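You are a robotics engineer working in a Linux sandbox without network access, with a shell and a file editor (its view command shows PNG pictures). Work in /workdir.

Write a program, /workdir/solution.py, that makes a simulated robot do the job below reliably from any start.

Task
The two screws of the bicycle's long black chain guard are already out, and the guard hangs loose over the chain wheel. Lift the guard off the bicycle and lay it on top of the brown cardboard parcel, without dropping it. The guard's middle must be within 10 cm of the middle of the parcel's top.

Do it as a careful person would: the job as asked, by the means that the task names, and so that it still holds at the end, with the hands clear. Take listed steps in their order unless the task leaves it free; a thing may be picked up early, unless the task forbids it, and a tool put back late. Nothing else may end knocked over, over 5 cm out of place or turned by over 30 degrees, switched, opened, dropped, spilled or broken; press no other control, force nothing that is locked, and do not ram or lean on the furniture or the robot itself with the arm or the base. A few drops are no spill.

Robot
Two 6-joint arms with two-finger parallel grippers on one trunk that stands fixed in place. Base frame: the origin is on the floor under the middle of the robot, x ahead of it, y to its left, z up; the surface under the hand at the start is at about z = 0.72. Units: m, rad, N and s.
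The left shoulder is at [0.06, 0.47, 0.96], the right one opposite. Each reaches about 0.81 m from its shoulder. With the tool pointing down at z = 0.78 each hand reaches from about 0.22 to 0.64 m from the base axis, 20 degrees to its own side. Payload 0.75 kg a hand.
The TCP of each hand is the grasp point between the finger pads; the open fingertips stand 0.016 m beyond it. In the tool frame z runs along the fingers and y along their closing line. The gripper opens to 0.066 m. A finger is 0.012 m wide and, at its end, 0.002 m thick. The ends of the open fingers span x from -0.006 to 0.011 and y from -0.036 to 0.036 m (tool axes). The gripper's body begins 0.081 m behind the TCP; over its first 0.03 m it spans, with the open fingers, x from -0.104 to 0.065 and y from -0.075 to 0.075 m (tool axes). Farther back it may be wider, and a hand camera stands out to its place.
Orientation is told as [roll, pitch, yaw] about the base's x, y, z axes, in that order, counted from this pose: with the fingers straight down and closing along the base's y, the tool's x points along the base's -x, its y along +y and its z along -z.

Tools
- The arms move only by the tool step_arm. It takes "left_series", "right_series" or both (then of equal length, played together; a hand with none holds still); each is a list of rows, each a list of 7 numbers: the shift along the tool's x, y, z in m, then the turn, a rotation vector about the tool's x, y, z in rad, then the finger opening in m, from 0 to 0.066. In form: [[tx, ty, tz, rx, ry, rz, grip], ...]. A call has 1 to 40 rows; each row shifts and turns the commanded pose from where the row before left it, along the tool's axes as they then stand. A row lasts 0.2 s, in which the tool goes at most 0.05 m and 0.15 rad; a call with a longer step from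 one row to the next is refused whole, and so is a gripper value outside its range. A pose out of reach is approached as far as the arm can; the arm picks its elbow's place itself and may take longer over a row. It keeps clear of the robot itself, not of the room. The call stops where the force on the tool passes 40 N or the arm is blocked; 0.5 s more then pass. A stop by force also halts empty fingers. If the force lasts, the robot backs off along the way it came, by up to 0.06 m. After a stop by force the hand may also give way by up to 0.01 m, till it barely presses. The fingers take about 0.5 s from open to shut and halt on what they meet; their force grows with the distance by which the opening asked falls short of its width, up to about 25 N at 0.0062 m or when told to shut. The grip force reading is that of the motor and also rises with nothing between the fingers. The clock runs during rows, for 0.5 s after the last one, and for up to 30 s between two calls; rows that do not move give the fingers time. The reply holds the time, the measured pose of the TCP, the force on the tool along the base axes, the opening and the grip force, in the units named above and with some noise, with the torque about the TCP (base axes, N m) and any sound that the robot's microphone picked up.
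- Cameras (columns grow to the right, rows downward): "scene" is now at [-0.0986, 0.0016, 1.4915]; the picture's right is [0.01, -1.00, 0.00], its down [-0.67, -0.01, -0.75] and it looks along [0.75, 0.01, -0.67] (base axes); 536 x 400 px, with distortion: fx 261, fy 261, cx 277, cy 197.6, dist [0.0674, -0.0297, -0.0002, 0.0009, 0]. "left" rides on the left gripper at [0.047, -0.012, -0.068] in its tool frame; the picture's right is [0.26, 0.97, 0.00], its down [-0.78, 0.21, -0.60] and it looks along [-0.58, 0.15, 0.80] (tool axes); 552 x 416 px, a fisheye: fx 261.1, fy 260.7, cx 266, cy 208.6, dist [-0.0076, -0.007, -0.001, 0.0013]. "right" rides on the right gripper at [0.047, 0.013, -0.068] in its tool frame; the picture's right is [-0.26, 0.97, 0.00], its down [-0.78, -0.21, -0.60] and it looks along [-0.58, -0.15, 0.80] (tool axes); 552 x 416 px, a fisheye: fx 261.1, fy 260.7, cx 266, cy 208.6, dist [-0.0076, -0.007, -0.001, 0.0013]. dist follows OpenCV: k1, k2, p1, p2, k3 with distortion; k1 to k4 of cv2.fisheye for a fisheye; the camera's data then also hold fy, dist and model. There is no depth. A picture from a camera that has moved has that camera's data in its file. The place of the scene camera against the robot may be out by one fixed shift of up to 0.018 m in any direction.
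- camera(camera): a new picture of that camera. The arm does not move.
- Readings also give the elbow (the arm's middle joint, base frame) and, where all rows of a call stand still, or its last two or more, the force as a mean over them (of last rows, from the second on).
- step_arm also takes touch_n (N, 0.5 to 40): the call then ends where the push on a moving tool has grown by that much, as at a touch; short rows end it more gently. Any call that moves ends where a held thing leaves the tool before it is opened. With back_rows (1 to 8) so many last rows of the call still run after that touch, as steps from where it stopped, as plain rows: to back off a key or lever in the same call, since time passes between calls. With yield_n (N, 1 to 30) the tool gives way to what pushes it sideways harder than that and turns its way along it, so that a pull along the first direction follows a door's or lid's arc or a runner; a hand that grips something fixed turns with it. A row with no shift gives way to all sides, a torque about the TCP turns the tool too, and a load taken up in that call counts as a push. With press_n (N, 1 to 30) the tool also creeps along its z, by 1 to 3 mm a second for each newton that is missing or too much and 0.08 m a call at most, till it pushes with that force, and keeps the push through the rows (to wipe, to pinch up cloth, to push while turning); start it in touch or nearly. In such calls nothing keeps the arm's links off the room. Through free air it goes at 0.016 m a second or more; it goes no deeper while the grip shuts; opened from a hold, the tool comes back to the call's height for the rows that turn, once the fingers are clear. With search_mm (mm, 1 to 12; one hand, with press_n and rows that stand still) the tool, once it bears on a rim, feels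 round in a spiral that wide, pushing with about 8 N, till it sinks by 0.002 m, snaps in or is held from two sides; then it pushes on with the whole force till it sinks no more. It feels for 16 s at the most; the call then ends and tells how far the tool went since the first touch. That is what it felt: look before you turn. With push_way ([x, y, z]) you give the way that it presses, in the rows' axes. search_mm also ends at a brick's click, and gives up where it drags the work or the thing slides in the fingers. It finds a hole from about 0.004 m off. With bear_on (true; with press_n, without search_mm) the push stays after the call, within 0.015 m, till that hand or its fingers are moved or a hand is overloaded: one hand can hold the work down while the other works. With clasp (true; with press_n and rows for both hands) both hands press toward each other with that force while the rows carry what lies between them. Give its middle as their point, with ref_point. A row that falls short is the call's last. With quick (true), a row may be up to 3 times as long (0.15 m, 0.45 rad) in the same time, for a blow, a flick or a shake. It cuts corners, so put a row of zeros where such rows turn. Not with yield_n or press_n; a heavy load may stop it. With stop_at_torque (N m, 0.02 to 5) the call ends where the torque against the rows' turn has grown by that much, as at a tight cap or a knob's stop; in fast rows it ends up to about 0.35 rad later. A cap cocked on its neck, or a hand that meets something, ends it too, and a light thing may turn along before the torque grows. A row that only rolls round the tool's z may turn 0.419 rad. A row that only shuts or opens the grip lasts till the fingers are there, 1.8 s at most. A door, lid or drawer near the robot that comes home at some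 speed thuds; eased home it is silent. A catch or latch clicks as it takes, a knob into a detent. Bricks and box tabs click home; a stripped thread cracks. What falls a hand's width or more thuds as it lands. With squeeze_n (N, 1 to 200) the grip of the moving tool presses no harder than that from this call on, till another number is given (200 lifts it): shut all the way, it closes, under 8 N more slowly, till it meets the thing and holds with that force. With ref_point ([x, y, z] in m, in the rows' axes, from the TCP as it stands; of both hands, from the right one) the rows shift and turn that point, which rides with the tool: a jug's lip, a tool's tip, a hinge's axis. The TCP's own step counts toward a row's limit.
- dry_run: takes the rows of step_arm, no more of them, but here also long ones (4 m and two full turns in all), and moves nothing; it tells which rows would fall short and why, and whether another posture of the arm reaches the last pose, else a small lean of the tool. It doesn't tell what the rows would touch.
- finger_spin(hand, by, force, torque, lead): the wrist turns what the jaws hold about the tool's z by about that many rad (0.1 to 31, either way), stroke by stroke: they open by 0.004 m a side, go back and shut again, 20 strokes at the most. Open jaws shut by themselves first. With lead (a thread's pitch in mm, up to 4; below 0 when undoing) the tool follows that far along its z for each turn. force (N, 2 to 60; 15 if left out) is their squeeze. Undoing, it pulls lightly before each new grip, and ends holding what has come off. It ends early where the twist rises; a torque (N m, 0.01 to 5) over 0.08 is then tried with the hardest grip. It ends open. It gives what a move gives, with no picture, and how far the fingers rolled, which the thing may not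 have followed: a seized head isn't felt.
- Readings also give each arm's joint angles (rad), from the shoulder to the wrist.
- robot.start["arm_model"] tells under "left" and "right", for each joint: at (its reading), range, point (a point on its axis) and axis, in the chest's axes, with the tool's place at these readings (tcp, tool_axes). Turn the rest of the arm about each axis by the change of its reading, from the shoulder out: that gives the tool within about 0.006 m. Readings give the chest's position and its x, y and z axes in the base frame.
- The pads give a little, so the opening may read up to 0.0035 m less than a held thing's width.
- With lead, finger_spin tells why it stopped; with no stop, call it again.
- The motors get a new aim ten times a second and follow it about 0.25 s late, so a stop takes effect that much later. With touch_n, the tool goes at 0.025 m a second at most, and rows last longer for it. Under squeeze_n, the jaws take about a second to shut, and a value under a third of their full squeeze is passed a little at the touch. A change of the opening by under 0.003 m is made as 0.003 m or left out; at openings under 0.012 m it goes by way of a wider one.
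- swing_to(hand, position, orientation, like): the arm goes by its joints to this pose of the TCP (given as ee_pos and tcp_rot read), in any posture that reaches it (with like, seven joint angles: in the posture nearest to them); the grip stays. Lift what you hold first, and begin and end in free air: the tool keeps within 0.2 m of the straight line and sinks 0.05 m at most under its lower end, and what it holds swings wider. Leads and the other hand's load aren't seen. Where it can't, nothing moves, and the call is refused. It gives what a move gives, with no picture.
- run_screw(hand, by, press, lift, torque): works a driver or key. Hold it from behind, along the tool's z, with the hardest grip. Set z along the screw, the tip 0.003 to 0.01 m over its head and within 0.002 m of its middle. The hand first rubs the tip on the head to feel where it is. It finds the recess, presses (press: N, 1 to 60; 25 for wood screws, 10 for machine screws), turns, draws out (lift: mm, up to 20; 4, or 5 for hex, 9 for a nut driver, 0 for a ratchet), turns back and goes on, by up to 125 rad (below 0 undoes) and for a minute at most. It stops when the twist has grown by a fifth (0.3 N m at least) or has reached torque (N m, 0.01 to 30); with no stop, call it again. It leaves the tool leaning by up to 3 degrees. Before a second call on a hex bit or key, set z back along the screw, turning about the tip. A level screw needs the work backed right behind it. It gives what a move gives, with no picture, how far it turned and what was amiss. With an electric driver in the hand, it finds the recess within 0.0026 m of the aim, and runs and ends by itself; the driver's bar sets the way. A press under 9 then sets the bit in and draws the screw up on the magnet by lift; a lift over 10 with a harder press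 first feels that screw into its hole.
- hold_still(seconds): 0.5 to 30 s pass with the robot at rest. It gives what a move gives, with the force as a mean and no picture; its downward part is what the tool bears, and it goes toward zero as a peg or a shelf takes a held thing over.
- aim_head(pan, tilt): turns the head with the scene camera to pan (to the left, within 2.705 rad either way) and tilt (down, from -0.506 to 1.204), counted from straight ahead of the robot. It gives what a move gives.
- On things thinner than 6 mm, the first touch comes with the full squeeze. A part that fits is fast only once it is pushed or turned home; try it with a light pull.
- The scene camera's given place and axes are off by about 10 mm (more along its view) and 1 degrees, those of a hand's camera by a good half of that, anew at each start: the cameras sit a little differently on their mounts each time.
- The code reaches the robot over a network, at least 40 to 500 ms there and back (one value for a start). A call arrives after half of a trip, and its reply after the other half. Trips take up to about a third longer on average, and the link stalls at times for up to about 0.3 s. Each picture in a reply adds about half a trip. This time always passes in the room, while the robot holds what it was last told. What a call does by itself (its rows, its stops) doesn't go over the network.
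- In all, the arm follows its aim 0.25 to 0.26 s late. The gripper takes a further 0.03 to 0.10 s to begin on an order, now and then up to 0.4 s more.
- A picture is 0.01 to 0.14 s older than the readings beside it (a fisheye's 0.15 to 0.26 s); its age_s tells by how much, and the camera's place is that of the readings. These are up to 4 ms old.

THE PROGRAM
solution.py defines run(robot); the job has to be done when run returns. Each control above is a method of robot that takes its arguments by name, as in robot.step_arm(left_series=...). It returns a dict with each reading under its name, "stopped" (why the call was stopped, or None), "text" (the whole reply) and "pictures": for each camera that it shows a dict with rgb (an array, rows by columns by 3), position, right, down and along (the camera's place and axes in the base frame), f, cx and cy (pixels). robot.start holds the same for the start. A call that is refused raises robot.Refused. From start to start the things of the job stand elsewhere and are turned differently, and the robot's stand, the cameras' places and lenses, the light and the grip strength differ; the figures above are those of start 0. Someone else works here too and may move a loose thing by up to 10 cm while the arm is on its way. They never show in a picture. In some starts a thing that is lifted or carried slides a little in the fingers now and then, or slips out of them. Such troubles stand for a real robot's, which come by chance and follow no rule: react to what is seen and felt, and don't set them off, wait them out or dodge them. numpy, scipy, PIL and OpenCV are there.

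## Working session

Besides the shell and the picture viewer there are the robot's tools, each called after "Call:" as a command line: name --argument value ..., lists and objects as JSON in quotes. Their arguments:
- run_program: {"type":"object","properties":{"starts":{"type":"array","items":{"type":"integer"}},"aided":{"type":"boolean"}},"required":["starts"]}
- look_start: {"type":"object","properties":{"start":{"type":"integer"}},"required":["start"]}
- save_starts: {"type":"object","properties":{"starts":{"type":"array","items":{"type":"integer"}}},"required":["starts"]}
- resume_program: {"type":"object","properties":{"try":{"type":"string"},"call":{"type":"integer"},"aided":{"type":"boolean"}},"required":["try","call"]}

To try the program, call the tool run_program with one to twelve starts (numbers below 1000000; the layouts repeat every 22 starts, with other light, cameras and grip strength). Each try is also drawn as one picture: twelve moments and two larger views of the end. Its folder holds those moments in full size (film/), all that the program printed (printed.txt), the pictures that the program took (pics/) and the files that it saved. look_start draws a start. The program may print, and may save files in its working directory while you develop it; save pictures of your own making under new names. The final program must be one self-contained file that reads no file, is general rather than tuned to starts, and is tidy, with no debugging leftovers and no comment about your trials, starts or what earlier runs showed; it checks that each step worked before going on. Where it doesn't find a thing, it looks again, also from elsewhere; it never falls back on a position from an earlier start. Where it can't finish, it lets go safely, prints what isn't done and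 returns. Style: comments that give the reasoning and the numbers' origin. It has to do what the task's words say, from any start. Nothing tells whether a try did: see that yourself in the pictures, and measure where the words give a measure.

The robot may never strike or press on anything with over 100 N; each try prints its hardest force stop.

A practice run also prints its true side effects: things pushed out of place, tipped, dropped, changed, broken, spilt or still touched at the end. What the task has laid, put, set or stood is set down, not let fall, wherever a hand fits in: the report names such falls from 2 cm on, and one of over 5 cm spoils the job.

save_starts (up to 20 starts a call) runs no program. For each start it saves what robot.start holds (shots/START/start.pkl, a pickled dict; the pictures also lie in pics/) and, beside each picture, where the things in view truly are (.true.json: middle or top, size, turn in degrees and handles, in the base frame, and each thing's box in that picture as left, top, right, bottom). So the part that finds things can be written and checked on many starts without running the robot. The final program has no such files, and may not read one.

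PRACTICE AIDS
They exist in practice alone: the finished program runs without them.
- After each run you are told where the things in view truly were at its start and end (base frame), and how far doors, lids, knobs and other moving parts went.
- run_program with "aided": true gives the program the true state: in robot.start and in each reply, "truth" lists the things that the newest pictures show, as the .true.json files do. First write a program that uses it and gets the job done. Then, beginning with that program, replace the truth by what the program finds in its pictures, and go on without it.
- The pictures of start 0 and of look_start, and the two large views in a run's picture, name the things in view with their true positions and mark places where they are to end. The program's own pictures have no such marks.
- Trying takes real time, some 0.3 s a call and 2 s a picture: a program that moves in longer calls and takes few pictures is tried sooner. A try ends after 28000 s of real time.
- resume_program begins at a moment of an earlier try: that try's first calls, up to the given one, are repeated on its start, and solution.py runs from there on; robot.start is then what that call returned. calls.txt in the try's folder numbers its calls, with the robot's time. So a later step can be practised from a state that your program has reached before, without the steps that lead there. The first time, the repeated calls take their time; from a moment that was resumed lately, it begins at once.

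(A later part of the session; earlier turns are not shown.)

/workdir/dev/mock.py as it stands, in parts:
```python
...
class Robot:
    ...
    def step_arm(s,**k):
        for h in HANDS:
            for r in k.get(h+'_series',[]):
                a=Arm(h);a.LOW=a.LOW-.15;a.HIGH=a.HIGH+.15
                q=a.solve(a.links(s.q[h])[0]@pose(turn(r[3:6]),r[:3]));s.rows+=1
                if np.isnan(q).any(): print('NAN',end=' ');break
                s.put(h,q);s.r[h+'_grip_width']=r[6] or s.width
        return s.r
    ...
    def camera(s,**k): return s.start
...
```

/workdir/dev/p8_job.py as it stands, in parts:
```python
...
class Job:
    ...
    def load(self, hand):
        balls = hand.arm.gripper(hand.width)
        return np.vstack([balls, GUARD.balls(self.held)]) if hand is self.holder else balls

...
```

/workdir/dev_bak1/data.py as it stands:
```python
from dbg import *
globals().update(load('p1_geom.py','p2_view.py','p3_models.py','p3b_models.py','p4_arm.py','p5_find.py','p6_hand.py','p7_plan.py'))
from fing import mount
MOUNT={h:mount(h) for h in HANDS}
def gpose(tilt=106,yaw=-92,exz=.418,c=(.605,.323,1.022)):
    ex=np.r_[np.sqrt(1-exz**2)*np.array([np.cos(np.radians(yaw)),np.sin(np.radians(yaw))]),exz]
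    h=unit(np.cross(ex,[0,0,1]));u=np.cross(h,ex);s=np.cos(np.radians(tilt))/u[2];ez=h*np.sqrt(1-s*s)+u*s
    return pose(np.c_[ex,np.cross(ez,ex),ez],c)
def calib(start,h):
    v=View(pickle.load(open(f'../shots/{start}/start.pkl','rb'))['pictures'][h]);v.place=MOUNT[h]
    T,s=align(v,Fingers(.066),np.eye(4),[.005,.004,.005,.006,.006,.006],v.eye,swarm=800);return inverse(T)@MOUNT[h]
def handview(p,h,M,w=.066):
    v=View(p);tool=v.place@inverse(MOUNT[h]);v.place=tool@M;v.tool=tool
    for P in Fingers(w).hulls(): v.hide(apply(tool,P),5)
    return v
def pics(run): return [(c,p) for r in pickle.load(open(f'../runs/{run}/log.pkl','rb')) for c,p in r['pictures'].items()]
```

Call:
run_program --starts '[290,293,295,303,294,316,338,300]' --aided true

```text
start 290: the program ran to its end; ended at 155 s after 79 calls; force stops 9, the hardest at 40 N; side effects: chain guard is still touched; picture: runs/040_start290/film.png
truly, at the start (base frame, m): chain guard middle [0.605, 0.123, 1.022], turned -92.0 degrees; parcel middle [0.456, -0.118, 0.795], turned 30.0 degrees; stand catch middle [0.58, 0.531, 1.092], turned to -0.0 degrees (shut 0.0, open 90.0); rear sprocket middle [0.615, 0.497, 1.112], turned to -2.3 degrees (shut 0.0, open 360.0); rear wheel middle [0.662, 0.497, 1.112], turned to 0.0 degrees (shut 0.0, open 360.0); front wheel middle [0.622, -0.621, 1.063], turned to -0.6 degrees (shut 0.0, open 360.0); rear guard bracket middle [0.599, 0.237, 1.11], turned to 0.0 degrees (shut 0.0, open 0.0); front brake stirrup middle [0.639, -0.448, 1.407], slid to -0.0 (shut 0.0, open 0.004)
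truly, at the end (base frame, m): chain guard middle [0.31, -0.229, 0.801], turned -64.0 degrees; parcel middle [0.456, -0.12, 0.795], turned 30.0 degrees; stand catch middle [0.58, 0.531, 1.092], turned to -0.0 degrees (shut 0.0, open 90.0); rear sprocket middle [0.615, 0.497, 1.112], turned to -6.7 degrees (shut 0.0, open 360.0); rear wheel middle [0.662, 0.497, 1.112], turned to 0.5 degrees (shut 0.0, open 360.0); front wheel middle [0.621, -0.621, 1.062], turned to -0.6 degrees (shut 0.0, open 360.0); rear guard bracket middle [0.599, 0.237, 1.11], turned to -0.0 degrees (shut 0.0, open 0.0); front brake stirrup middle [0.638, -0.448, 1.406], slid to -0.0 (shut 0.0, open 0.004); long brake rod middle [0.639, -0.185, 1.269], slid to -0.0 (shut -0.001, open 0.005)
truly, parts that move: stand catch turns from 0 (shut) to 90 (open) degrees: -0 at the start, -0 to -0 on the way, -0 at the end; rear sprocket turns from 0 (shut) to 360 (open) degrees: -2.3 at the start, -6.8 to -2.3 on the way, -6.7 at the end; rear wheel turns from 0 (shut) to 360 (open) degrees: 0 at the start, 0 to 0.5 on the way, 0.5 at the end; front wheel turns from 0 (shut) to 360 (open) degrees: -0.6 at the start, -0.6 to -0.6 on the way, -0.6 at the end; rear guard bracket turns from 0 (shut) to 0 (open) degrees: 0 at the start, 0 to 0 on the way, -0 at the end; front brake stirrup slides from 0 (shut) to 4 (open) mm: -0 at the start, -0 to -0 on the way, -0 at the end; right pedal turns from 0 (shut) to 360 (open) degrees: 0 at the start, 0 to 0 on the way, 0 at the end; rear brake stirrup slides from 0 (shut) to 4 (open) mm: -0 at the start, -0 to -0 on the way, -0 at the end
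Setback: the guard is not where the hand expected it
Setback: the arm stopped: stopped in row 8 (left hand): the force on the tool passed its limit at 40 N (the readings are from after the stop); the commanded pose is now the measured one
Setback: the arm stopped: stopped in row 6 (left hand): the force on the tool passed its limit at 40 N (the readings are from after the stop); the commanded pose is now the measured one
Setback: the guard has left the hand
Not done: the guard was not seen lying on the parcel.

start 293: the program ran to its end; ended at 46 s after 23 calls; force stops 5, the hardest at 50 N; side effects: none; picture: runs/040_start293/film.png
truly, at the start (base frame, m): chain guard middle [0.624, 0.162, 1.022], turned -47.0 degrees; parcel middle [0.685, -0.166, 0.795], turned -137.0 degrees; bicycle stand middle [0.411, 0.453, 0.887], turned to -0.0 degrees (shut 0.0, open 72.0); brown rag middle [0.467, 0.345, 0.735], its own corners [[0.486, 0.395, 0.721], [0.418, 0.438, 0.72], [0.439, 0.34, 0.721], [0.545, 0.351, 0.722]], 25% lying open; short screw middle [0.585, 0.376, 0.724], turned -15.0 degrees; stand catch middle [0.317, 0.432, 1.092], turned to -0.0 degrees (shut 0.0, open 90.0); pliers handle middle [0.637, 0.335, 0.729], turned to -0.0 degrees (shut -13.0, open 22.0); combination pliers middle [0.651, 0.36, 0.728], turned -45.0 degrees; rear sprocket middle [0.366, 0.433, 1.112], turned to -2.3 degrees (shut 0.0, open 360.0); rear wheel middle [0.399, 0.466, 1.112], turned to 0.0 degrees (shut 0.0, open 360.0); right pedal middle [0.552, 0.102, 0.942], turned to 0.0 degrees (shut 0.0, open 360.0)
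truly, at the end (base frame, m): chain guard middle [0.629, 0.097, 1.021], turned -48.0 degrees; parcel middle [0.685, -0.166, 0.795], turned -137.0 degrees; bicycle stand middle [0.421, 0.392, 0.887], turned to -0.0 degrees (shut 0.0, open 72.0); brown rag middle [0.483, 0.307, 0.734], its own corners [[0.491, 0.365, 0.721], [0.428, 0.386, 0.727], [0.454, 0.295, 0.72], [0.555, 0.326, 0.721]], 25% lying open; short screw middle [0.585, 0.376, 0.724], turned -15.0 degrees; stand catch middle [0.327, 0.372, 1.092], turned to -0.0 degrees (shut 0.0, open 90.0); pliers handle middle [0.637, 0.335, 0.729], turned to -0.0 degrees (shut -13.0, open 22.0); combination pliers middle [0.651, 0.36, 0.728], turned -45.0 degrees; rear sprocket middle [0.376, 0.371, 1.112], turned to -5.3 degrees (shut 0.0, open 360.0); rear wheel middle [0.409, 0.404, 1.112], turned to -0.6 degrees (shut 0.0, open 360.0)
truly, parts that move: bicycle stand turns from 0 (shut) to 72 (open) degrees: -0 at the start, -0 to -0 on the way, -0 at the end; stand catch turns from 0 (shut) to 90 (open) degrees: -0 at the start, -0 to -0 on the way, -0 at the end; pliers handle turns from -13 (shut) to 22 (open) degrees: -0 at the start, -0 to -0 on the way, -0 at the end; rear sprocket turns from 0 (shut) to 360 (open) degrees: -2.3 at the start, -5.3 to -2.3 on the way, -5.3 at the end; rear wheel turns from 0 (shut) to 360 (open) degrees: 0 at the start, -0.6 to 0 on the way, -0.6 at the end; right pedal turns from 0 (shut) to 360 (open) degrees: 0 at the start, 0 to 0 on the way, 0 at the end; rear guard bracket turns from 0 (shut) to 0 (open) degrees: -0 at the start, -0 to -0 on the way, -0 at the end
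Setback: the arm stopped: stopped in row 4 (left hand): the force on the tool passed its limit at 50 N (the readings are from after the stop); the commanded pose is now the measured one
Setback: the arm stopped: stopped in row 8 (left hand): the force on the tool passed its limit at 40 N (the readings are from after the stop); the commanded pose is now the measured one
Setback: the arm stopped: stopped in row 6 (left hand): the arm was blocked (hand on something outside); the commanded pose is now the measured one
Setback: the arm stopped: stopped in row 7 (left hand): the force on the tool passed its limit at 40 N (the readings are from after the stop); the commanded pose is now the measured one
Not done: the guard was not seen lying on the parcel.

start 295: the program ran to its end; ended at 142 s after 75 calls; force stops 0; side effects: none; picture: runs/040_start295/film.png
truly, at the start (base frame, m): chain guard middle [0.705, 0.223, 1.022], turned -92.0 degrees; parcel middle [0.556, -0.077, 0.795], turned -148.0 degrees; stand catch middle [0.68, 0.631, 1.092], turned to -0.0 degrees (shut 0.0, open 90.0); rear guard bracket middle [0.699, 0.337, 1.11], turned to 0.0 degrees (shut 0.0, open 0.0); front wheel middle [0.722, -0.521, 1.063], turned to -0.6 degrees (shut 0.0, open 360.0); rear sprocket middle [0.715, 0.597, 1.112], turned to -2.3 degrees (shut 0.0, open 360.0); right pedal middle [0.612, 0.232, 0.942], turned to 0.0 degrees (shut 0.0, open 360.0)
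truly, at the end (base frame, m): chain guard middle [0.583, -0.103, 0.885], turned 164.0 degrees; parcel middle [0.556, -0.077, 0.795], turned -148.0 degrees; stand catch middle [0.68, 0.631, 1.092], turned to -0.0 degrees (shut 0.0, open 90.0); rear guard bracket middle [0.699, 0.337, 1.11], turned to -0.0 degrees (shut 0.0, open 0.0); front wheel middle [0.722, -0.521, 1.062], turned to -0.6 degrees (shut 0.0, open 360.0); rear sprocket middle [0.715, 0.597, 1.113], turned to -4.3 degrees (shut 0.0, open 360.0)
truly, parts that move: stand catch turns from 0 (shut) to 90 (open) degrees: -0 at the start, -0 to -0 on the way, -0 at the end; rear guard bracket turns from 0 (shut) to 0 (open) degrees: 0 at the start, 0 to 0 on the way, -0 at the end; front wheel turns from 0 (shut) to 360 (open) degrees: -0.6 at the start, -0.6 to -0.6 on the way, -0.6 at the end; rear sprocket turns from 0 (shut) to 360 (open) degrees: -2.3 at the start, -4.4 to -2.3 on the way, -4.3 at the end; right pedal turns from 0 (shut) to 360 (open) degrees: 0 at the start, 0 to 0 on the way, 0 at the end; rear brake stirrup slides from 0 (shut) to 4 (open) mm: -0 at the start, -0 to -0 on the way, -0 at the end; pedal crank turns from 0 (shut) to 360 (open) degrees: -1 at the start, -1.8 to -1 on the way, -1.8 at the end; rear wheel turns from 0 (shut) to 360 (open) degrees: 0 at the start, 0 to 0 on the way, 0 at the end
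The guard lies on the parcel.

start 303: the program ran to its end; ended at 168 s after 88 calls; force stops 0; side effects: none; picture: runs/040_start303/film.png
truly, at the start (base frame, m): chain guard middle [0.655, 0.173, 1.022], turned -92.0 degrees; parcel middle [0.558, -0.226, 0.795], turned 41.0 degrees; stand catch middle [0.63, 0.581, 1.092], turned to -0.0 degrees (shut 0.0, open 90.0); rear sprocket middle [0.665, 0.547, 1.112], turned to -2.3 degrees (shut 0.0, open 360.0); front wheel middle [0.672, -0.571, 1.063], turned to -0.6 degrees (shut 0.0, open 360.0); rear guard bracket middle [0.649, 0.287, 1.11], turned to 0.0 degrees (shut 0.0, open 0.0); rear wheel middle [0.712, 0.547, 1.112], turned to 0.0 degrees (shut 0.0, open 360.0); right pedal middle [0.562, 0.182, 0.942], turned to 0.0 degrees (shut 0.0, open 360.0)
truly, at the end (base frame, m): chain guard middle [0.534, -0.229, 0.885], turned 89.0 degrees; parcel middle [0.558, -0.226, 0.795], turned 41.0 degrees; front wheel middle [0.672, -0.571, 1.062], turned to -0.6 degrees (shut 0.0, open 360.0); rear guard bracket middle [0.649, 0.287, 1.11], turned to -0.0 degrees (shut 0.0, open 0.0); rear wheel middle [0.712, 0.547, 1.112], turned to 0.0 degrees (shut 0.0, open 360.0)
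truly, parts that move: stand catch turns from 0 (shut) to 90 (open) degrees: -0 at the start, -0 to -0 on the way, -0 at the end; rear sprocket turns from 0 (shut) to 360 (open) degrees: -2.3 at the start, -4.8 to -2.3 on the way, -4.7 at the end; front wheel turns from 0 (shut) to 360 (open) degrees: -0.6 at the start, -0.6 to -0.6 on the way, -0.6 at the end; rear guard bracket turns from 0 (shut) to 0 (open) degrees: 0 at the start, 0 to 0 on the way, -0 at the end; rear wheel turns from 0 (shut) to 360 (open) degrees: 0 at the start, 0 to 0 on the way, 0 at the end; right pedal turns from 0 (shut) to 360 (open) degrees: 0 at the start, 0 to 0 on the way, 0 at the end; rear brake stirrup slides from 0 (shut) to 4 (open) mm: -0 at the start, -0 to -0 on the way, -0 at the end; pedal crank turns from 0 (shut) to 360 (open) degrees: -1 at the start, -2 to -1 on the way, -2 at the end
Setback: the arm stopped: out of reach
The guard lies on the parcel.

start 294: the program ran to its end; ended at 120 s after 65 calls; force stops 0; side effects: none; picture: runs/040_start294/film.png
truly, at the start (base frame, m): chain guard middle [0.452, -0.411, 0.905], turned -146.0 degrees; parcel middle [0.578, -0.226, 0.795], turned -111.0 degrees; front guard bracket middle [0.395, -0.534, 1.087], turned to -0.0 degrees (shut 0.0, open 0.0); long brake rod middle [0.357, -0.616, 1.269], slid to -0.0 (shut -0.001, open 0.005); pedal crank middle [0.493, -0.494, 1.058], turned to -54.6 degrees (shut 0.0, open 360.0); right pedal middle [0.387, -0.407, 0.88], turned to 56.1 degrees (shut 0.0, open 360.0); rear brake stirrup middle [0.603, -0.399, 1.053], slid to -0.0 (shut 0.0, open 0.004); left pedal middle [0.617, -0.599, 1.236], turned to 0.4 degrees (shut 0.0, open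 360.0); upper bell crank middle [0.259, -0.715, 1.423], turned to -0.0 degrees (shut -3.0, open 15.0); rear guard bracket middle [0.628, -0.289, 1.11], turned to -0.0 degrees (shut 0.0, open 0.0); front brake stirrup middle [0.171, -0.8, 1.406], slid to -0.0 (shut 0.0, open 0.004); bicycle middle [0.663, -0.343, 1.34], turned -135.0 degrees
truly, at the end (base frame, m): chain guard middle [0.561, -0.214, 0.885], turned -73.0 degrees; parcel middle [0.578, -0.226, 0.795], turned -111.0 degrees; front guard bracket middle [0.395, -0.534, 1.087], turned to -0.0 degrees (shut 0.0, open 0.0); long brake rod middle [0.357, -0.616, 1.269], slid to -0.0 (shut -0.001, open 0.005); pedal crank middle [0.493, -0.494, 1.058], turned to -53.4 degrees (shut 0.0, open 360.0); right pedal middle [0.39, -0.405, 0.88], turned to 68.2 degrees (shut 0.0, open 360.0); rear brake stirrup middle [0.603, -0.399, 1.053], slid to -0.0 (shut 0.0, open 0.004); left pedal middle [0.615, -0.602, 1.236], turned to 0.4 degrees (shut 0.0, open 360.0); upper bell crank middle [0.259, -0.715, 1.423], turned to -0.0 degrees (shut -3.0, open 15.0); rear guard bracket middle [0.628, -0.289, 1.11], turned to -0.0 degrees (shut 0.0, open 0.0); bicycle middle [0.663, -0.343, 1.34], turned -135.0 degrees
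truly, parts that move: front guard bracket turns from 0 (shut) to 0 (open) degrees: -0 at the start, -0 to -0 on the way, -0 at the end; long brake rod slides from -1 (shut) to 5 (open) mm: -0 at the start, -0 to -0 on the way, -0 at the end; pedal crank turns from 0 (shut) to 360 (open) degrees: -54.6 at the start, -54.6 to -52.1 on the way, -53.4 at the end; right pedal turns from 0 (shut) to 360 (open) degrees: 56.1 at the start, 55.6 to 68.5 on the way, 68.2 at the end; rear brake stirrup slides from 0 (shut) to 4 (open) mm: -0 at the start, -0 to -0 on the way, -0 at the end; left pedal turns from 0 (shut) to 360 (open) degrees: 0.4 at the start, 0.4 to 0.4 on the way, 0.4 at the end; upper bell crank turns from -3 (shut) to 15 (open) degrees: -0 at the start, -0 to -0 on the way, -0 at the end; rear guard bracket turns from 0 (shut) to 0 (open) degrees: -0 at the start, -0 to -0 on the way, -0 at the end
Setback: the guard is not where the hand expected it
solution.py:1534: RuntimeWarning: invalid value encountered in arccos
  g=inverse(job.parcel)@T@job.held;note(f'place c{c:.1f} at{np.round(1000*g[:3,3]).astype(int)} roll{np.degrees(np.arccos(g[2,2])):.0f} yaw{np.degrees(np.arctan2(g[1,0],g[0,0])):.0f}')
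The guard lies on the parcel.

start 316: the program ran to its end; ended at 150 s after 79 calls; force stops 0; side effects: none; picture: runs/040_start316/film.png
truly, at the start (base frame, m): chain guard middle [0.452, -0.411, 0.905], turned -146.0 degrees; parcel middle [0.578, -0.226, 0.795], turned -111.0 degrees; front guard bracket middle [0.395, -0.534, 1.087], turned to -0.0 degrees (shut 0.0, open 0.0); long brake rod middle [0.357, -0.616, 1.269], slid to -0.0 (shut -0.001, open 0.005); pedal crank middle [0.493, -0.494, 1.058], turned to -54.6 degrees (shut 0.0, open 360.0); right pedal middle [0.387, -0.407, 0.88], turned to 56.1 degrees (shut 0.0, open 360.0); rear brake stirrup middle [0.603, -0.399, 1.053], slid to -0.0 (shut 0.0, open 0.004); left pedal middle [0.617, -0.599, 1.236], turned to 0.4 degrees (shut 0.0, open 360.0); upper bell crank middle [0.259, -0.715, 1.423], turned to -0.0 degrees (shut -3.0, open 15.0); rear guard bracket middle [0.628, -0.289, 1.11], turned to -0.0 degrees (shut 0.0, open 0.0); front brake stirrup middle [0.171, -0.8, 1.406], slid to -0.0 (shut 0.0, open 0.004); bicycle middle [0.663, -0.343, 1.34], turned -135.0 degrees
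truly, at the end (base frame, m): chain guard middle [0.452, -0.411, 0.905], turned -146.0 degrees; parcel middle [0.578, -0.226, 0.795], turned -111.0 degrees; front guard bracket middle [0.395, -0.534, 1.087], turned to -0.0 degrees (shut 0.0, open 0.0); long brake rod middle [0.357, -0.616, 1.269], slid to -0.0 (shut -0.001, open 0.005); pedal crank middle [0.493, -0.494, 1.058], turned to -54.5 degrees (shut 0.0, open 360.0); right pedal middle [0.387, -0.407, 0.88], turned to 56.0 degrees (shut 0.0, open 360.0); rear brake stirrup middle [0.603, -0.399, 1.053], slid to -0.0 (shut 0.0, open 0.004); left pedal middle [0.617, -0.599, 1.236], turned to 0.4 degrees (shut 0.0, open 360.0); upper bell crank middle [0.259, -0.715, 1.423], turned to -0.0 degrees (shut -3.0, open 15.0); rear guard bracket middle [0.628, -0.289, 1.11], turned to -0.0 degrees (shut 0.0, open 0.0); front brake stirrup middle [0.171, -0.8, 1.406], slid to -0.0 (shut 0.0, open 0.004); bicycle middle [0.663, -0.343, 1.34], turned -135.0 degrees
truly, parts that move: front guard bracket turns from 0 (shut) to 0 (open) degrees: -0 at the start, -0 to -0 on the way, -0 at the end; long brake rod slides from -1 (shut) to 5 (open) mm: -0 at the start, -0 to -0 on the way, -0 at the end; pedal crank turns from 0 (shut) to 360 (open) degrees: -54.6 at the start, -54.6 to -54.5 on the way, -54.5 at the end; right pedal turns from 0 (shut) to 360 (open) degrees: 56.1 at the start, 56 to 56.1 on the way, 56 at the end; rear brake stirrup slides from 0 (shut) to 4 (open) mm: -0 at the start, -0 to -0 on the way, -0 at the end; left pedal turns from 0 (shut) to 360 (open) degrees: 0.4 at the start, 0.4 to 0.4 on the way, 0.4 at the end; upper bell crank turns from -3 (shut) to 15 (open) degrees: -0 at the start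, -0 to -0 on the way, -0 at the end; rear guard bracket turns from 0 (shut) to 0 (open) degrees: -0 at the start, -0 to -0 on the way, -0 at the end
Setback: the guard is not where the hand expected it
Setback: the guard is not where the hand expected it
Setback: the guard is not where the hand expected it
Setback: the guard is not where the hand expected it
Not done: the guard was not seen lying on the parcel.

start 338: the program ran to its end; ended at 84 s after 42 calls; force stops 0; side effects: none; picture: runs/040_start338/film.png
truly, at the start (base frame, m): chain guard middle [0.452, -0.411, 0.905], turned -146.0 degrees; parcel middle [0.578, -0.226, 0.795], turned -111.0 degrees; front guard bracket middle [0.395, -0.534, 1.087], turned to -0.0 degrees (shut 0.0, open 0.0); long brake rod middle [0.357, -0.616, 1.269], slid to -0.0 (shut -0.001, open 0.005); pedal crank middle [0.493, -0.494, 1.058], turned to -54.6 degrees (shut 0.0, open 360.0); right pedal middle [0.387, -0.407, 0.88], turned to 56.1 degrees (shut 0.0, open 360.0); rear brake stirrup middle [0.603, -0.399, 1.053], slid to -0.0 (shut 0.0, open 0.004); left pedal middle [0.617, -0.599, 1.236], turned to 0.4 degrees (shut 0.0, open 360.0); upper bell crank middle [0.259, -0.715, 1.423], turned to -0.0 degrees (shut -3.0, open 15.0); rear guard bracket middle [0.628, -0.289, 1.11], turned to -0.0 degrees (shut 0.0, open 0.0); bicycle middle [0.663, -0.343, 1.34], turned -135.0 degrees
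truly, at the end (base frame, m): chain guard middle [0.584, -0.205, 0.885], turned -85.0 degrees; parcel middle [0.578, -0.226, 0.795], turned -111.0 degrees; front guard bracket middle [0.396, -0.535, 1.087], turned to -0.0 degrees (shut 0.0, open 0.0); long brake rod middle [0.358, -0.617, 1.269], slid to -0.0 (shut -0.001, open 0.005); pedal crank middle [0.494, -0.495, 1.058], turned to -54.0 degrees (shut 0.0, open 360.0); right pedal middle [0.389, -0.406, 0.881], turned to 65.0 degrees (shut 0.0, open 360.0); rear brake stirrup middle [0.604, -0.4, 1.053], slid to -0.0 (shut 0.0, open 0.004); left pedal middle [0.617, -0.602, 1.235], turned to 0.4 degrees (shut 0.0, open 360.0); rear guard bracket middle [0.629, -0.29, 1.11], turned to -0.0 degrees (shut 0.0, open 0.0); bicycle middle [0.664, -0.344, 1.34], turned -135.0 degrees
truly, parts that move: front guard bracket turns from 0 (shut) to 0 (open) degrees: -0 at the start, -0 to -0 on the way, -0 at the end; long brake rod slides from -1 (shut) to 5 (open) mm: -0 at the start, -0 to -0 on the way, -0 at the end; pedal crank turns from 0 (shut) to 360 (open) degrees: -54.6 at the start, -54.6 to -52.9 on the way, -54 at the end; right pedal turns from 0 (shut) to 360 (open) degrees: 56.1 at the start, 55.8 to 65.3 on the way, 65 at the end; rear brake stirrup slides from 0 (shut) to 4 (open) mm: -0 at the start, -0 to -0 on the way, -0 at the end; left pedal turns from 0 (shut) to 360 (open) degrees: 0.4 at the start, 0.4 to 0.4 on the way, 0.4 at the end; upper bell crank turns from -3 (shut) to 15 (open) degrees: -0 at the start, -0 to -0 on the way, -0 at the end; rear guard bracket turns from 0 (shut) to 0 (open) degrees: -0 at the start, -0 to -0 on the way, -0 at the end
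solution.py:1534: RuntimeWarning: invalid value encountered in arccos
  g=inverse(job.parcel)@T@job.held;note(f'place c{c:.1f} at{np.round(1000*g[:3,3]).astype(int)} roll{np.degrees(np.arccos(g[2,2])):.0f} yaw{np.degrees(np.arctan2(g[1,0],g[0,0])):.0f}')
The guard lies on the parcel.

start 300: the program ran to its end; ended at 134 s after 69 calls; force stops 0; side effects: none; picture: runs/040_start300/film.png
truly, at the start (base frame, m): chain guard middle [0.555, 0.073, 1.022], turned -92.0 degrees; parcel middle [0.414, -0.124, 0.795], turned 162.0 degrees; stand catch middle [0.53, 0.481, 1.092], turned to -0.0 degrees (shut 0.0, open 90.0); rear sprocket middle [0.565, 0.447, 1.112], turned to -2.3 degrees (shut 0.0, open 360.0); rear wheel middle [0.612, 0.447, 1.112], turned to 0.0 degrees (shut 0.0, open 360.0); front wheel middle [0.572, -0.671, 1.063], turned to -0.6 degrees (shut 0.0, open 360.0); rear guard bracket middle [0.549, 0.187, 1.11], turned to 0.0 degrees (shut 0.0, open 0.0); long brake rod middle [0.589, -0.235, 1.269], slid to -0.0 (shut -0.001, open 0.005); bicycle stand middle [0.611, 0.43, 0.887], turned to -0.0 degrees (shut 0.0, open 72.0)
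truly, at the end (base frame, m): chain guard middle [0.353, -0.125, 0.885], turned 114.0 degrees; parcel middle [0.414, -0.124, 0.795], turned 162.0 degrees; stand catch middle [0.53, 0.481, 1.092], turned to -0.0 degrees (shut 0.0, open 90.0); rear sprocket middle [0.565, 0.447, 1.113], turned to -6.0 degrees (shut 0.0, open 360.0); rear wheel middle [0.612, 0.447, 1.112], turned to 0.0 degrees (shut 0.0, open 360.0); front wheel middle [0.572, -0.671, 1.063], turned to -0.6 degrees (shut 0.0, open 360.0); front brake stirrup middle [0.589, -0.498, 1.407], slid to -0.0 (shut 0.0, open 0.004); rear guard bracket middle [0.55, 0.187, 1.11], turned to -0.0 degrees (shut 0.0, open 0.0); long brake rod middle [0.589, -0.235, 1.269], slid to -0.0 (shut -0.001, open 0.005); front guard bracket middle [0.558, -0.15, 1.087], turned to 0.0 degrees (shut 0.0, open 0.0); bicycle stand middle [0.611, 0.43, 0.887], turned to -0.0 degrees (shut 0.0, open 72.0)
truly, parts that move: stand catch turns from 0 (shut) to 90 (open) degrees: -0 at the start, -0 to -0 on the way, -0 at the end; rear sprocket turns from 0 (shut) to 360 (open) degrees: -2.3 at the start, -6 to -2.3 on the way, -6 at the end; rear wheel turns from 0 (shut) to 360 (open) degrees: 0 at the start, 0 to 0 on the way, 0 at the end; front wheel turns from 0 (shut) to 360 (open) degrees: -0.6 at the start, -0.6 to -0.6 on the way, -0.6 at the end; rear guard bracket turns from 0 (shut) to 0 (open) degrees: 0 at the start, 0 to 0 on the way, -0 at the end; long brake rod slides from -1 (shut) to 5 (open) mm: -0 at the start, -0 to -0 on the way, -0 at the end; bicycle stand turns from 0 (shut) to 72 (open) degrees: -0 at the start, -0 to -0 on the way, -0 at the end; right pedal turns from 0 (shut) to 360 (open) degrees: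 0 at the start, 0 to 0 on the way, 0 at the end
The guard lies on the parcel.
```

```bash
cd /workdir/runs; for s in 290 293 316 294; do echo == $s; cut -c1-130 040_start$s/dbg.txt; done; cat 040_start293/calls.txt | cut -c1-150
```

```text
== 290
[0] survey [ 610  120 1041] [ 474 -125] s2.00 z-0.29 cr221
pick left E 45 [4.]
[1] see 0.87 30,121,105
[2] see 0.82 16,105,107
[3] see 0.76 27,90,28
[4] see 0.78 36,65,16
 [  2   3 -14] [0 2 1] w45 [ 605  123 1022] -92 106 [0.865, 1.178] cr-2.8
 [-4 -4 -7] [ 1  1 -1] w37 [ 606  121 1038] -93 113 [0.894, 1.182] cr-2.8
 stopped in row 6 (left hand): the force on the tool passed i[ -3   6 -18] [ 2  2 -1] w35 [ 606  120 1042] -94 115 [0.902, 1.182] 
 stopped in row 7 (left hand): the force on the tool passed i[ -7  -1 -17] [ 3  1 -2] w29 [ 611  103 1059] -97 128 [0.901, 1.217] 
 [  2  -1 -16] [ 1  1 -1] w29 [ 567  100 1061] -97 129 [0.896, 1.226] cr-2.8
[5] hold 0.72 44,59,3 z16,-99,5
[6] parcel 1.00 [ 0.472 -0.122  0.87 ] tilt0
costs 4.8 2.1
meet 1.9 4 [[0.91, 0.08, 0.4], [0.15, 0.85, -0.51], [-0.38, 0.53, 0.76], [0.28, -0.15, 1.21]]
[7] hold 0.85 48,64,4 z13,-99,7
[8] see 0.74 28,-111,81
[9] see 0.55 26,-52,21
SETBACK the guard is not where the hand expected it
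[10] hold 0.86 50,64,5 z13,-99,6
[11] parcel 1.00 [ 0.47  -0.122  0.87 ] tilt0
costs 5.2 2.1
meet 1.1 4 [[0.91, 0.08, 0.4], [0.15, 0.85, -0.51], [-0.38, 0.53, 0.76], [0.28, -0.15, 1.21]]
[12] hold 0.71 50,62,3 z15,-98,9
[13] see 0.79 26,-117,76
[14] see 0.61 26,-56,19
SETBACK the arm stopped: stopped in row 8 (left hand): the force on the tool passed its limit at 40 N (the readings ar
SETBACK the arm stopped: stopped in row 6 (left hand): the force on the tool passed its limit at 40 N (the readings ar
SETBACK the guard has left the hand
== 293
[0] survey [ 617  172 1031] [ 683 -159] s2.00 z-0.29 cr221
pick left E 49 [4.7]
SETBACK the arm stopped: stopped in row 4 (left hand): the force on the tool passed its limit at 50 N (the readings ar
[1] survey [ 609  152 1018] [ 681 -161] s2.00 z-0.30 cr221
pick left E 23 [4.8]
SETBACK the arm stopped: stopped in row 8 (left hand): the force on the tool passed its limit at 40 N (the readings ar
[2] survey [ 609  150 1016] [ 682 -161] s2.00 z-0.30 cr221
pick left E 23 [4.8]
SETBACK the arm stopped: stopped in row 6 (left hand): the arm was blocked (hand on something outside); the commanded 
[3] survey [ 601  144 1003] [ 681 -160] s2.00 z-0.31 cr221
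pick left E 49 [4.6]
SETBACK the arm stopped: stopped in row 7 (left hand): the force on the tool passed its limit at 40 N (the readings ar
== 316
[0] survey [ 488 -441  895] [ 609 -232] s1.53 z-1.00 cr272
pick right F 76 [5.1 5.3 8.1]
[1] see 0.91 87,4,-91
[2] see 0.93 86,48,-133
[3] see 0.88 88,48,-128
[4] see 0.83 83,42,-97
SETBACK the guard is not where the hand expected it
[5] survey [ 490 -442  896] [ 615 -226] s1.56 z-1.00 cr272
pick right F 76 [5.4 5.6]
[6] see 0.32 91,79,-148
[7] see 0.35 95,85,-149
[8] see 0.90 99,7,-101
[9] see 0.92 86,46,-131
SETBACK the guard is not where the hand expected it
[10] survey [ 472 -424  919] [ 615 -226] s1.57 z-0.99 cr272
pick right F 76 [2.2 2.3 5.6]
[11] see 0.92 77,35,-132
[12] see 0.94 87,47,-127
[13] see 0.90 89,48,-129
[14] see 0.81 83,42,-98
SETBACK the guard is not where the hand expected it
[15] survey [ 490 -441  896] [ 615 -226] s1.55 z-1.00 cr272
pick right F 96 [5.4 5.5]
[16] see 0.24 73,40,-131
[17] see 0.94 80,4,-118
[18] see 0.95 73,48,-139
[19] see 0.89 77,49,-135
SETBACK the guard is not where the hand expected it
== 294
[0] survey [ 477 -435  891] [ 589 -229] s1.55 z-1.00 cr275
pick right F 96 [3.3 3.7 7.2]
[1] see 0.88 79,14,-98
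[2] see 0.95 75,49,-128
[3] see 0.91 77,49,-130
[4] see 0.88 77,50,-131
SETBACK the guard is not where the hand expected it
[5] survey [ 473 -430  895] [ 586 -230] s1.54 z-1.00 cr275
pick right F 96 [2.8 3.3 6.4]
[6] see 0.89 80,20,-106
[7] see 0.96 74,48,-128
[8] see 0.68 61,55,-50
[9] hold 0.74 54,56,-8 z-7,1,100
[10] parcel 1.00 [ 0.592 -0.23   0.87 ] tilt0
costs 3.2 inf
place c3.2 at[ 0 20 15] rollnan yaw-156
[11] parcel 1.00 [ 0.591 -0.231  0.87 ] tilt0
[12] hold 0.87 51,56,-7 z-2,1,100
[13] parcel 0.74 [ 0.586 -0.225  0.871] tilt1
place c3.1 at[ 0 20 15] rollnan yaw-144
 [ 0  1 -1] [0 0 0] w2 [ 562 -214  886] -73 177 [0.866, 0.906] cr-53.4
 [ 0  1 -1] [0 0 0] w34 [ 561 -214  885] -73 180 [0.87, 0.901] cr-53.4
 [-1 -1  1] [0 0 0] w34 [ 561 -214  885] -73 180 [0.87, 0.901] cr-53.4
 [ 0 -1  0] [0 0 0] w34 [ 561 -214  885] -73 180 [0.87, 0.901] cr-53.4
 [0 0 0] [0 0 0] w34 [ 561 -214  885] -73 180 [0.87, 0.901] cr-53.4
[14] survey [ 576 -215  889] [ 591 -231] s1.59 z-1.00 cr215
1 1.3 s camera
2 6.4 s step_arm
3 8.3 s step_arm
4 11.1 s step_arm
5 12.9 s step_arm
6 14.1 s aim_head
7 14.2 s camera
8 16.9 s step_arm
9 19.7 s step_arm
10 21.7 s step_arm
11 23.3 s step_arm
12 24.4 s aim_head
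13 24.4 s camera
14 27.2 s step_arm
15 29.6 s step_arm
16 32.4 s step_arm
17 34.2 s step_arm
18 35.3 s aim_head
19 35.4 s camera
20 38.1 s step_arm
21 41.1 s step_arm
22 43.8 s step_arm
23 45.7 s step_arm
```

View /workdir/runs/040_start293/film.png

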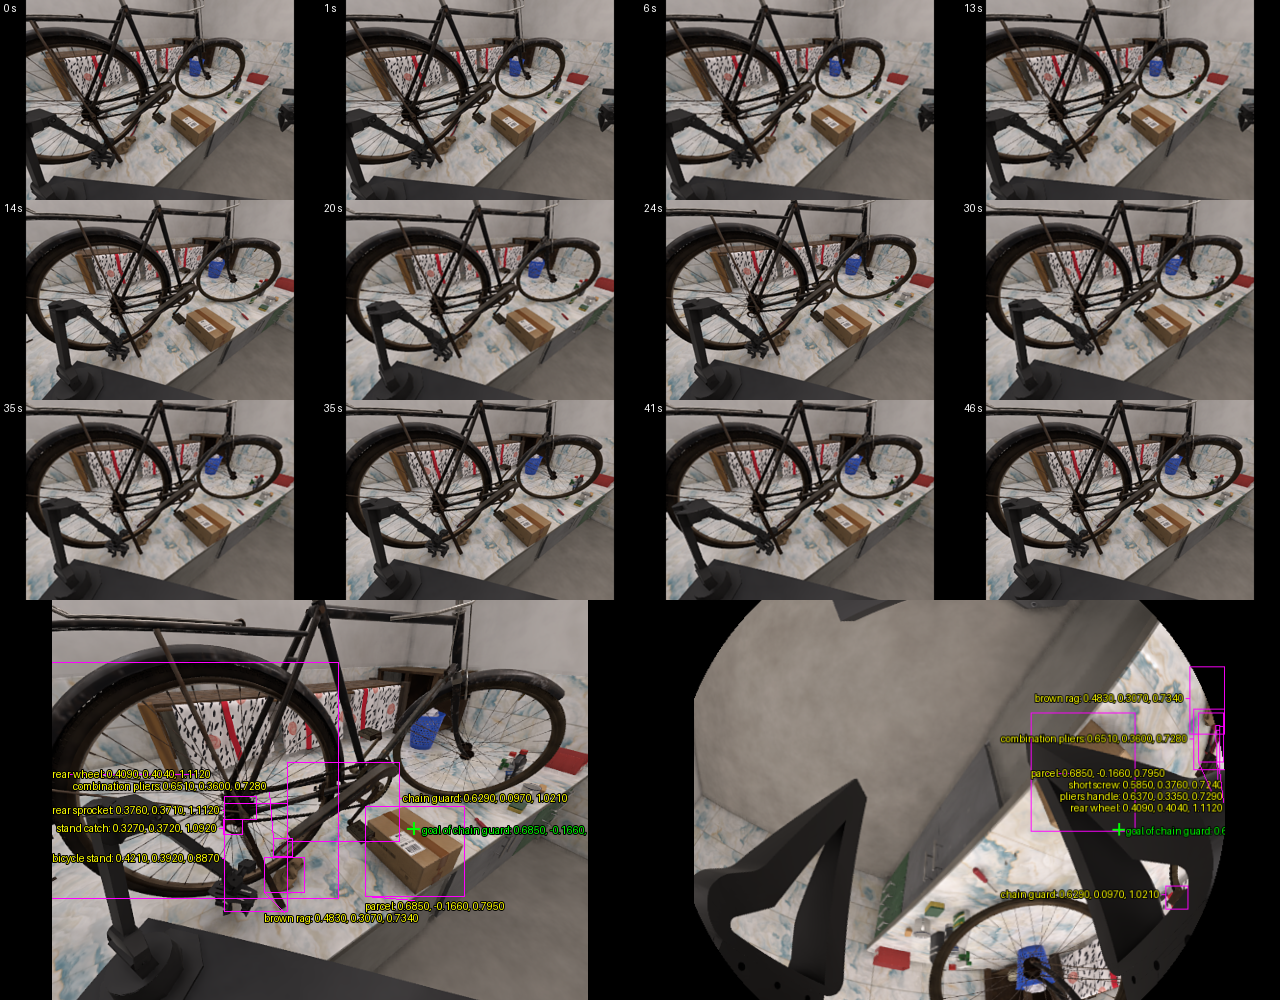

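```bash
cd /workdir/dev; cat vm.py; python3 - <<'EOF'
import pickle,numpy as np
np.set_printoptions(precision=3,suppress=True)
for r in ('040_start294','040_start316'):
    L=pickle.load(open(f'../runs/{r}/log.pkl','rb'))
    for i,l in enumerate(L[:10]):
        if l[0]=='see': print(r[-3:],i,l[2][:3,3],l[4][:3,3],l[4][:3,2],l[4][:3,0])
EOF
python3 vm.py 040:316:1,2,3,4 040:290:9,14
```

```text
from data import *
import sys,glob
ims=[]
for a in sys.argv[1:]:
    r,s,idx=a.split(':');L=pickle.load(open(f'../runs/{int(r):03d}_start{s}/log.pkl','rb'))
    for i in map(int,idx.split(',')):
        h,lens,place,us,N=L[i][:5];v=View(lens);v.place=place;m=L[i][5] if len(L[i])>5 else 'guard';m={'guard':GUARD,'lit':LIT_GUARD,'parcel':PARCEL,'bike':BICYCLE}[m]
        ims.append(draw(v,[(apply(N,m.edges(apply(inverse(N),v.eye))[::2,0]),(0,255,0))] if N is not None else [],mask=False,text=f'{s}:{i} {h if isinstance(h,str) else ""}'))
save(mont(ims,min(3,len(ims)),(520,392)))
294 1 [ 0.326 -0.458  1.062] [ 0.455 -0.415  0.905] [ 0.004 -0.086 -0.996] [-0.856 -0.515  0.041]
294 2 [ 0.303 -0.412  1.078] [ 0.455 -0.417  0.898] [ 0.061 -0.129 -0.99 ] [-0.852 -0.523  0.015]
294 3 [ 0.294 -0.409  1.063] [ 0.458 -0.419  0.892] [ 0.118 -0.173 -0.978] [-0.848 -0.53  -0.008]
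294 4 [ 0.288 -0.405  1.046] [ 0.463 -0.423  0.884] [ 0.177 -0.22  -0.959] [-0.84  -0.541 -0.031]
294 6 [ 0.321 -0.453  1.068] [ 0.455 -0.415  0.905] [ 0.004 -0.082 -0.997] [-0.856 -0.515  0.039]
294 7 [ 0.305 -0.413  1.08 ] [ 0.455 -0.417  0.9  ] [ 0.052 -0.119 -0.992] [-0.853 -0.521  0.018]
294 8 [ 0.312 -0.41   1.   ] [ 0.454 -0.418  0.901] [ 0.052 -0.118 -0.992] [-0.851 -0.525  0.018]
316 1 [ 0.313 -0.473  1.04 ] [ 0.454 -0.415  0.908] [ 0.011 -0.106 -0.994] [-0.857 -0.514  0.045]
316 2 [ 0.284 -0.419  1.06 ] [ 0.458 -0.418  0.895] [ 0.086 -0.156 -0.984] [-0.851 -0.526  0.009]
316 3 [ 0.277 -0.418  1.034] [ 0.464 -0.421  0.888] [ 0.159 -0.216 -0.963] [-0.844 -0.537 -0.019]
316 4 [ 0.273 -0.414  1.013] [ 0.452 -0.413  0.902] [ 0.186 -0.248 -0.951] [-0.838 -0.546 -0.022]
316 6 [ 0.315 -0.475  1.058] [ 0.506 -0.459  0.879] [ 0.032 -0.041 -0.999] [-0.778 -0.628  0.001]
316 7 [ 0.31  -0.478  1.059] [ 0.505 -0.461  0.877] [ 0.029 -0.032 -0.999] [-0.778 -0.629 -0.003]
316 8 [ 0.302 -0.476  1.051] [ 0.455 -0.416  0.907] [ 0.011 -0.108 -0.994] [-0.858 -0.512  0.047]
316 9 [ 0.284 -0.42   1.058] [ 0.458 -0.417  0.895] [ 0.086 -0.155 -0.984] [-0.85  -0.526  0.009]
```

View /workdir/pics/a.jpg

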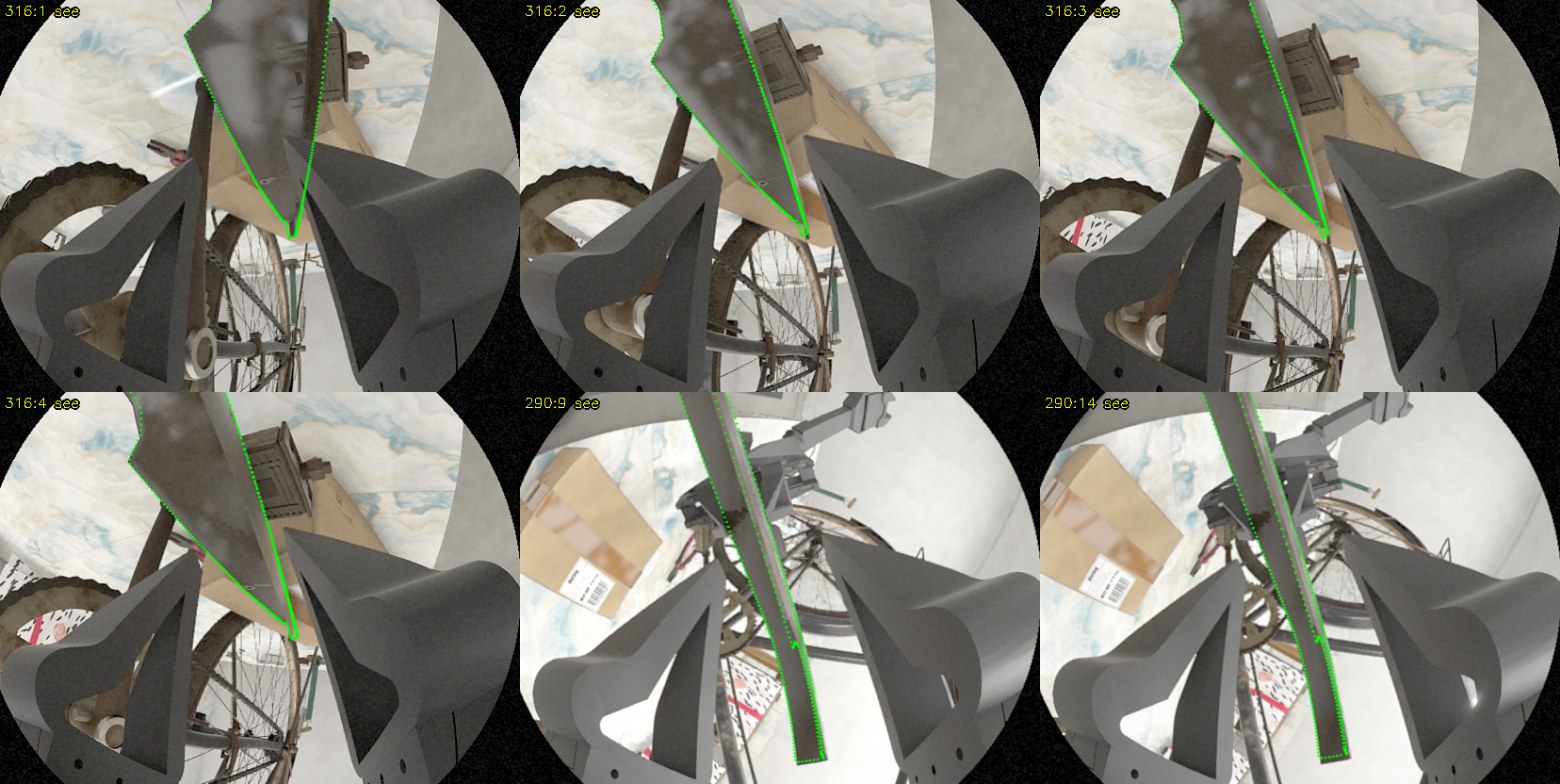

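```bash
cd /workdir/runs/040_start290; sed -n '46,79p' calls.txt | tr '\n' ';'; ls film pics | tr '\n' ' ' | cut -c1-1500
```

```text
46 93.8 s step_arm;47 94.9 s step_arm;48 96.0 s hold_still;49 96.2 s camera;50 100.7 s step_arm;51 101.9 s hold_still;52 102.1 s camera;53 104.3 s aim_head;54 104.5 s camera;55 107.5 s step_arm;56 108.7 s hold_still;57 108.9 s camera;58 111.4 s step_arm;59 114.7 s step_arm;60 115.9 s hold_still;61 116.1 s camera;62 122.0 s step_arm;63 123.3 s step_arm;64 124.5 s hold_still;65 124.6 s camera;66 129.2 s step_arm;67 130.4 s step_arm;68 131.5 s step_arm;69 133.2 s step_arm;70 134.9 s step_arm;71 137.1 s step_arm;72 138.9 s step_arm;73 140.7 s step_arm;74 145.8 s step_arm;75 147.0 s hold_still;76 147.2 s camera;77 148.9 s step_arm;78 151.7 s step_arm;79 154.9 s step_arm;film: 00_0s.png 01_12s.png 02_23s.png 03_41s.png 04_45s.png 05_57s.png 06_63s.png 07_86s.png 08_101s.png 09_122s.png 10_137s.png 11_155s.png  pics: 000_left.json 000_left.png 000_right.json 000_right.png 000_scene.json 000_scene.png 001_scene.json 001_scene.png 007_left.json 007_left.png 012_left.json 012_left.png 016_left.json 016_left.png 021_left.json 021_left.png 028_scene.json 028_scene.png 030_scene.json 030_scene.png 036_scene.json 036_scene.png 041_scene.json 041_scene.png 043_scene.json 043_scene.png 045_left.json 045_left.png 047_scene.json 047_scene.png 051_left.json 051_left.png 056_right.json 056_right.png 061_right.json 061_right.png 065_left.json 065_left.png 067_scene.json 067_scene.png 070_left.json 070_left.png 075_right.json 075_right.png 080_right.json 080_right.png 094_right.json 094_right.png 
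```

View /workdir/runs/040_start290/film.png

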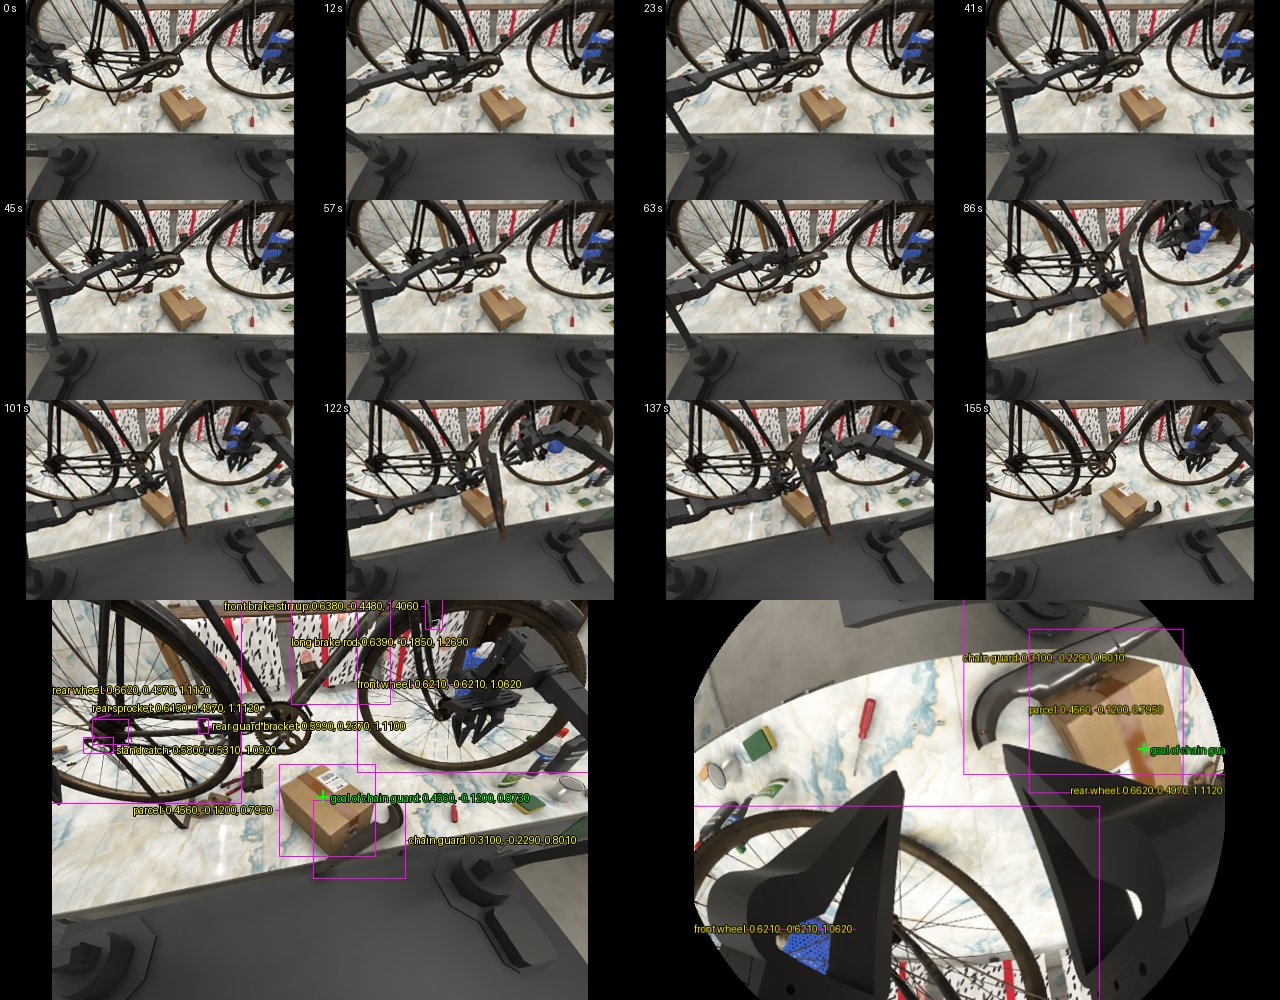

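```bash
cd /workdir/dev; cat > ../solution.py <<'EOF'
import numpy as np
def run(robot):
    def show(t,r):
        g={x['name']:x for x in robot.camera(camera='scene')['truth']}.get('chain guard',{})
        print(t,(r['stopped'] or '')[:30],'L',np.round(r['left_contact_force']),np.round(r['left_ee_pos'],3),r['left_grip_width'],'R',np.round(r['right_contact_force']),np.round(r['right_ee_pos'],3),r['right_grip_width'],g.get('centre'),g.get('tilt'))
    show('0',robot.start);print(robot.start['left_joint angles']);robot.camera(camera='left');robot.camera(camera='right')
    show('open',robot.step_arm(left_series=[[0,0,0,0,0,0,.058]]*4));robot.camera(camera='left');robot.camera(camera='right')
    for i in range(4):
        show('back',robot.step_arm(left_series=[[0,0,-.009,0,0,0,.058]]*2));robot.camera(camera='left')
EOF
```

```text
(no output)
```

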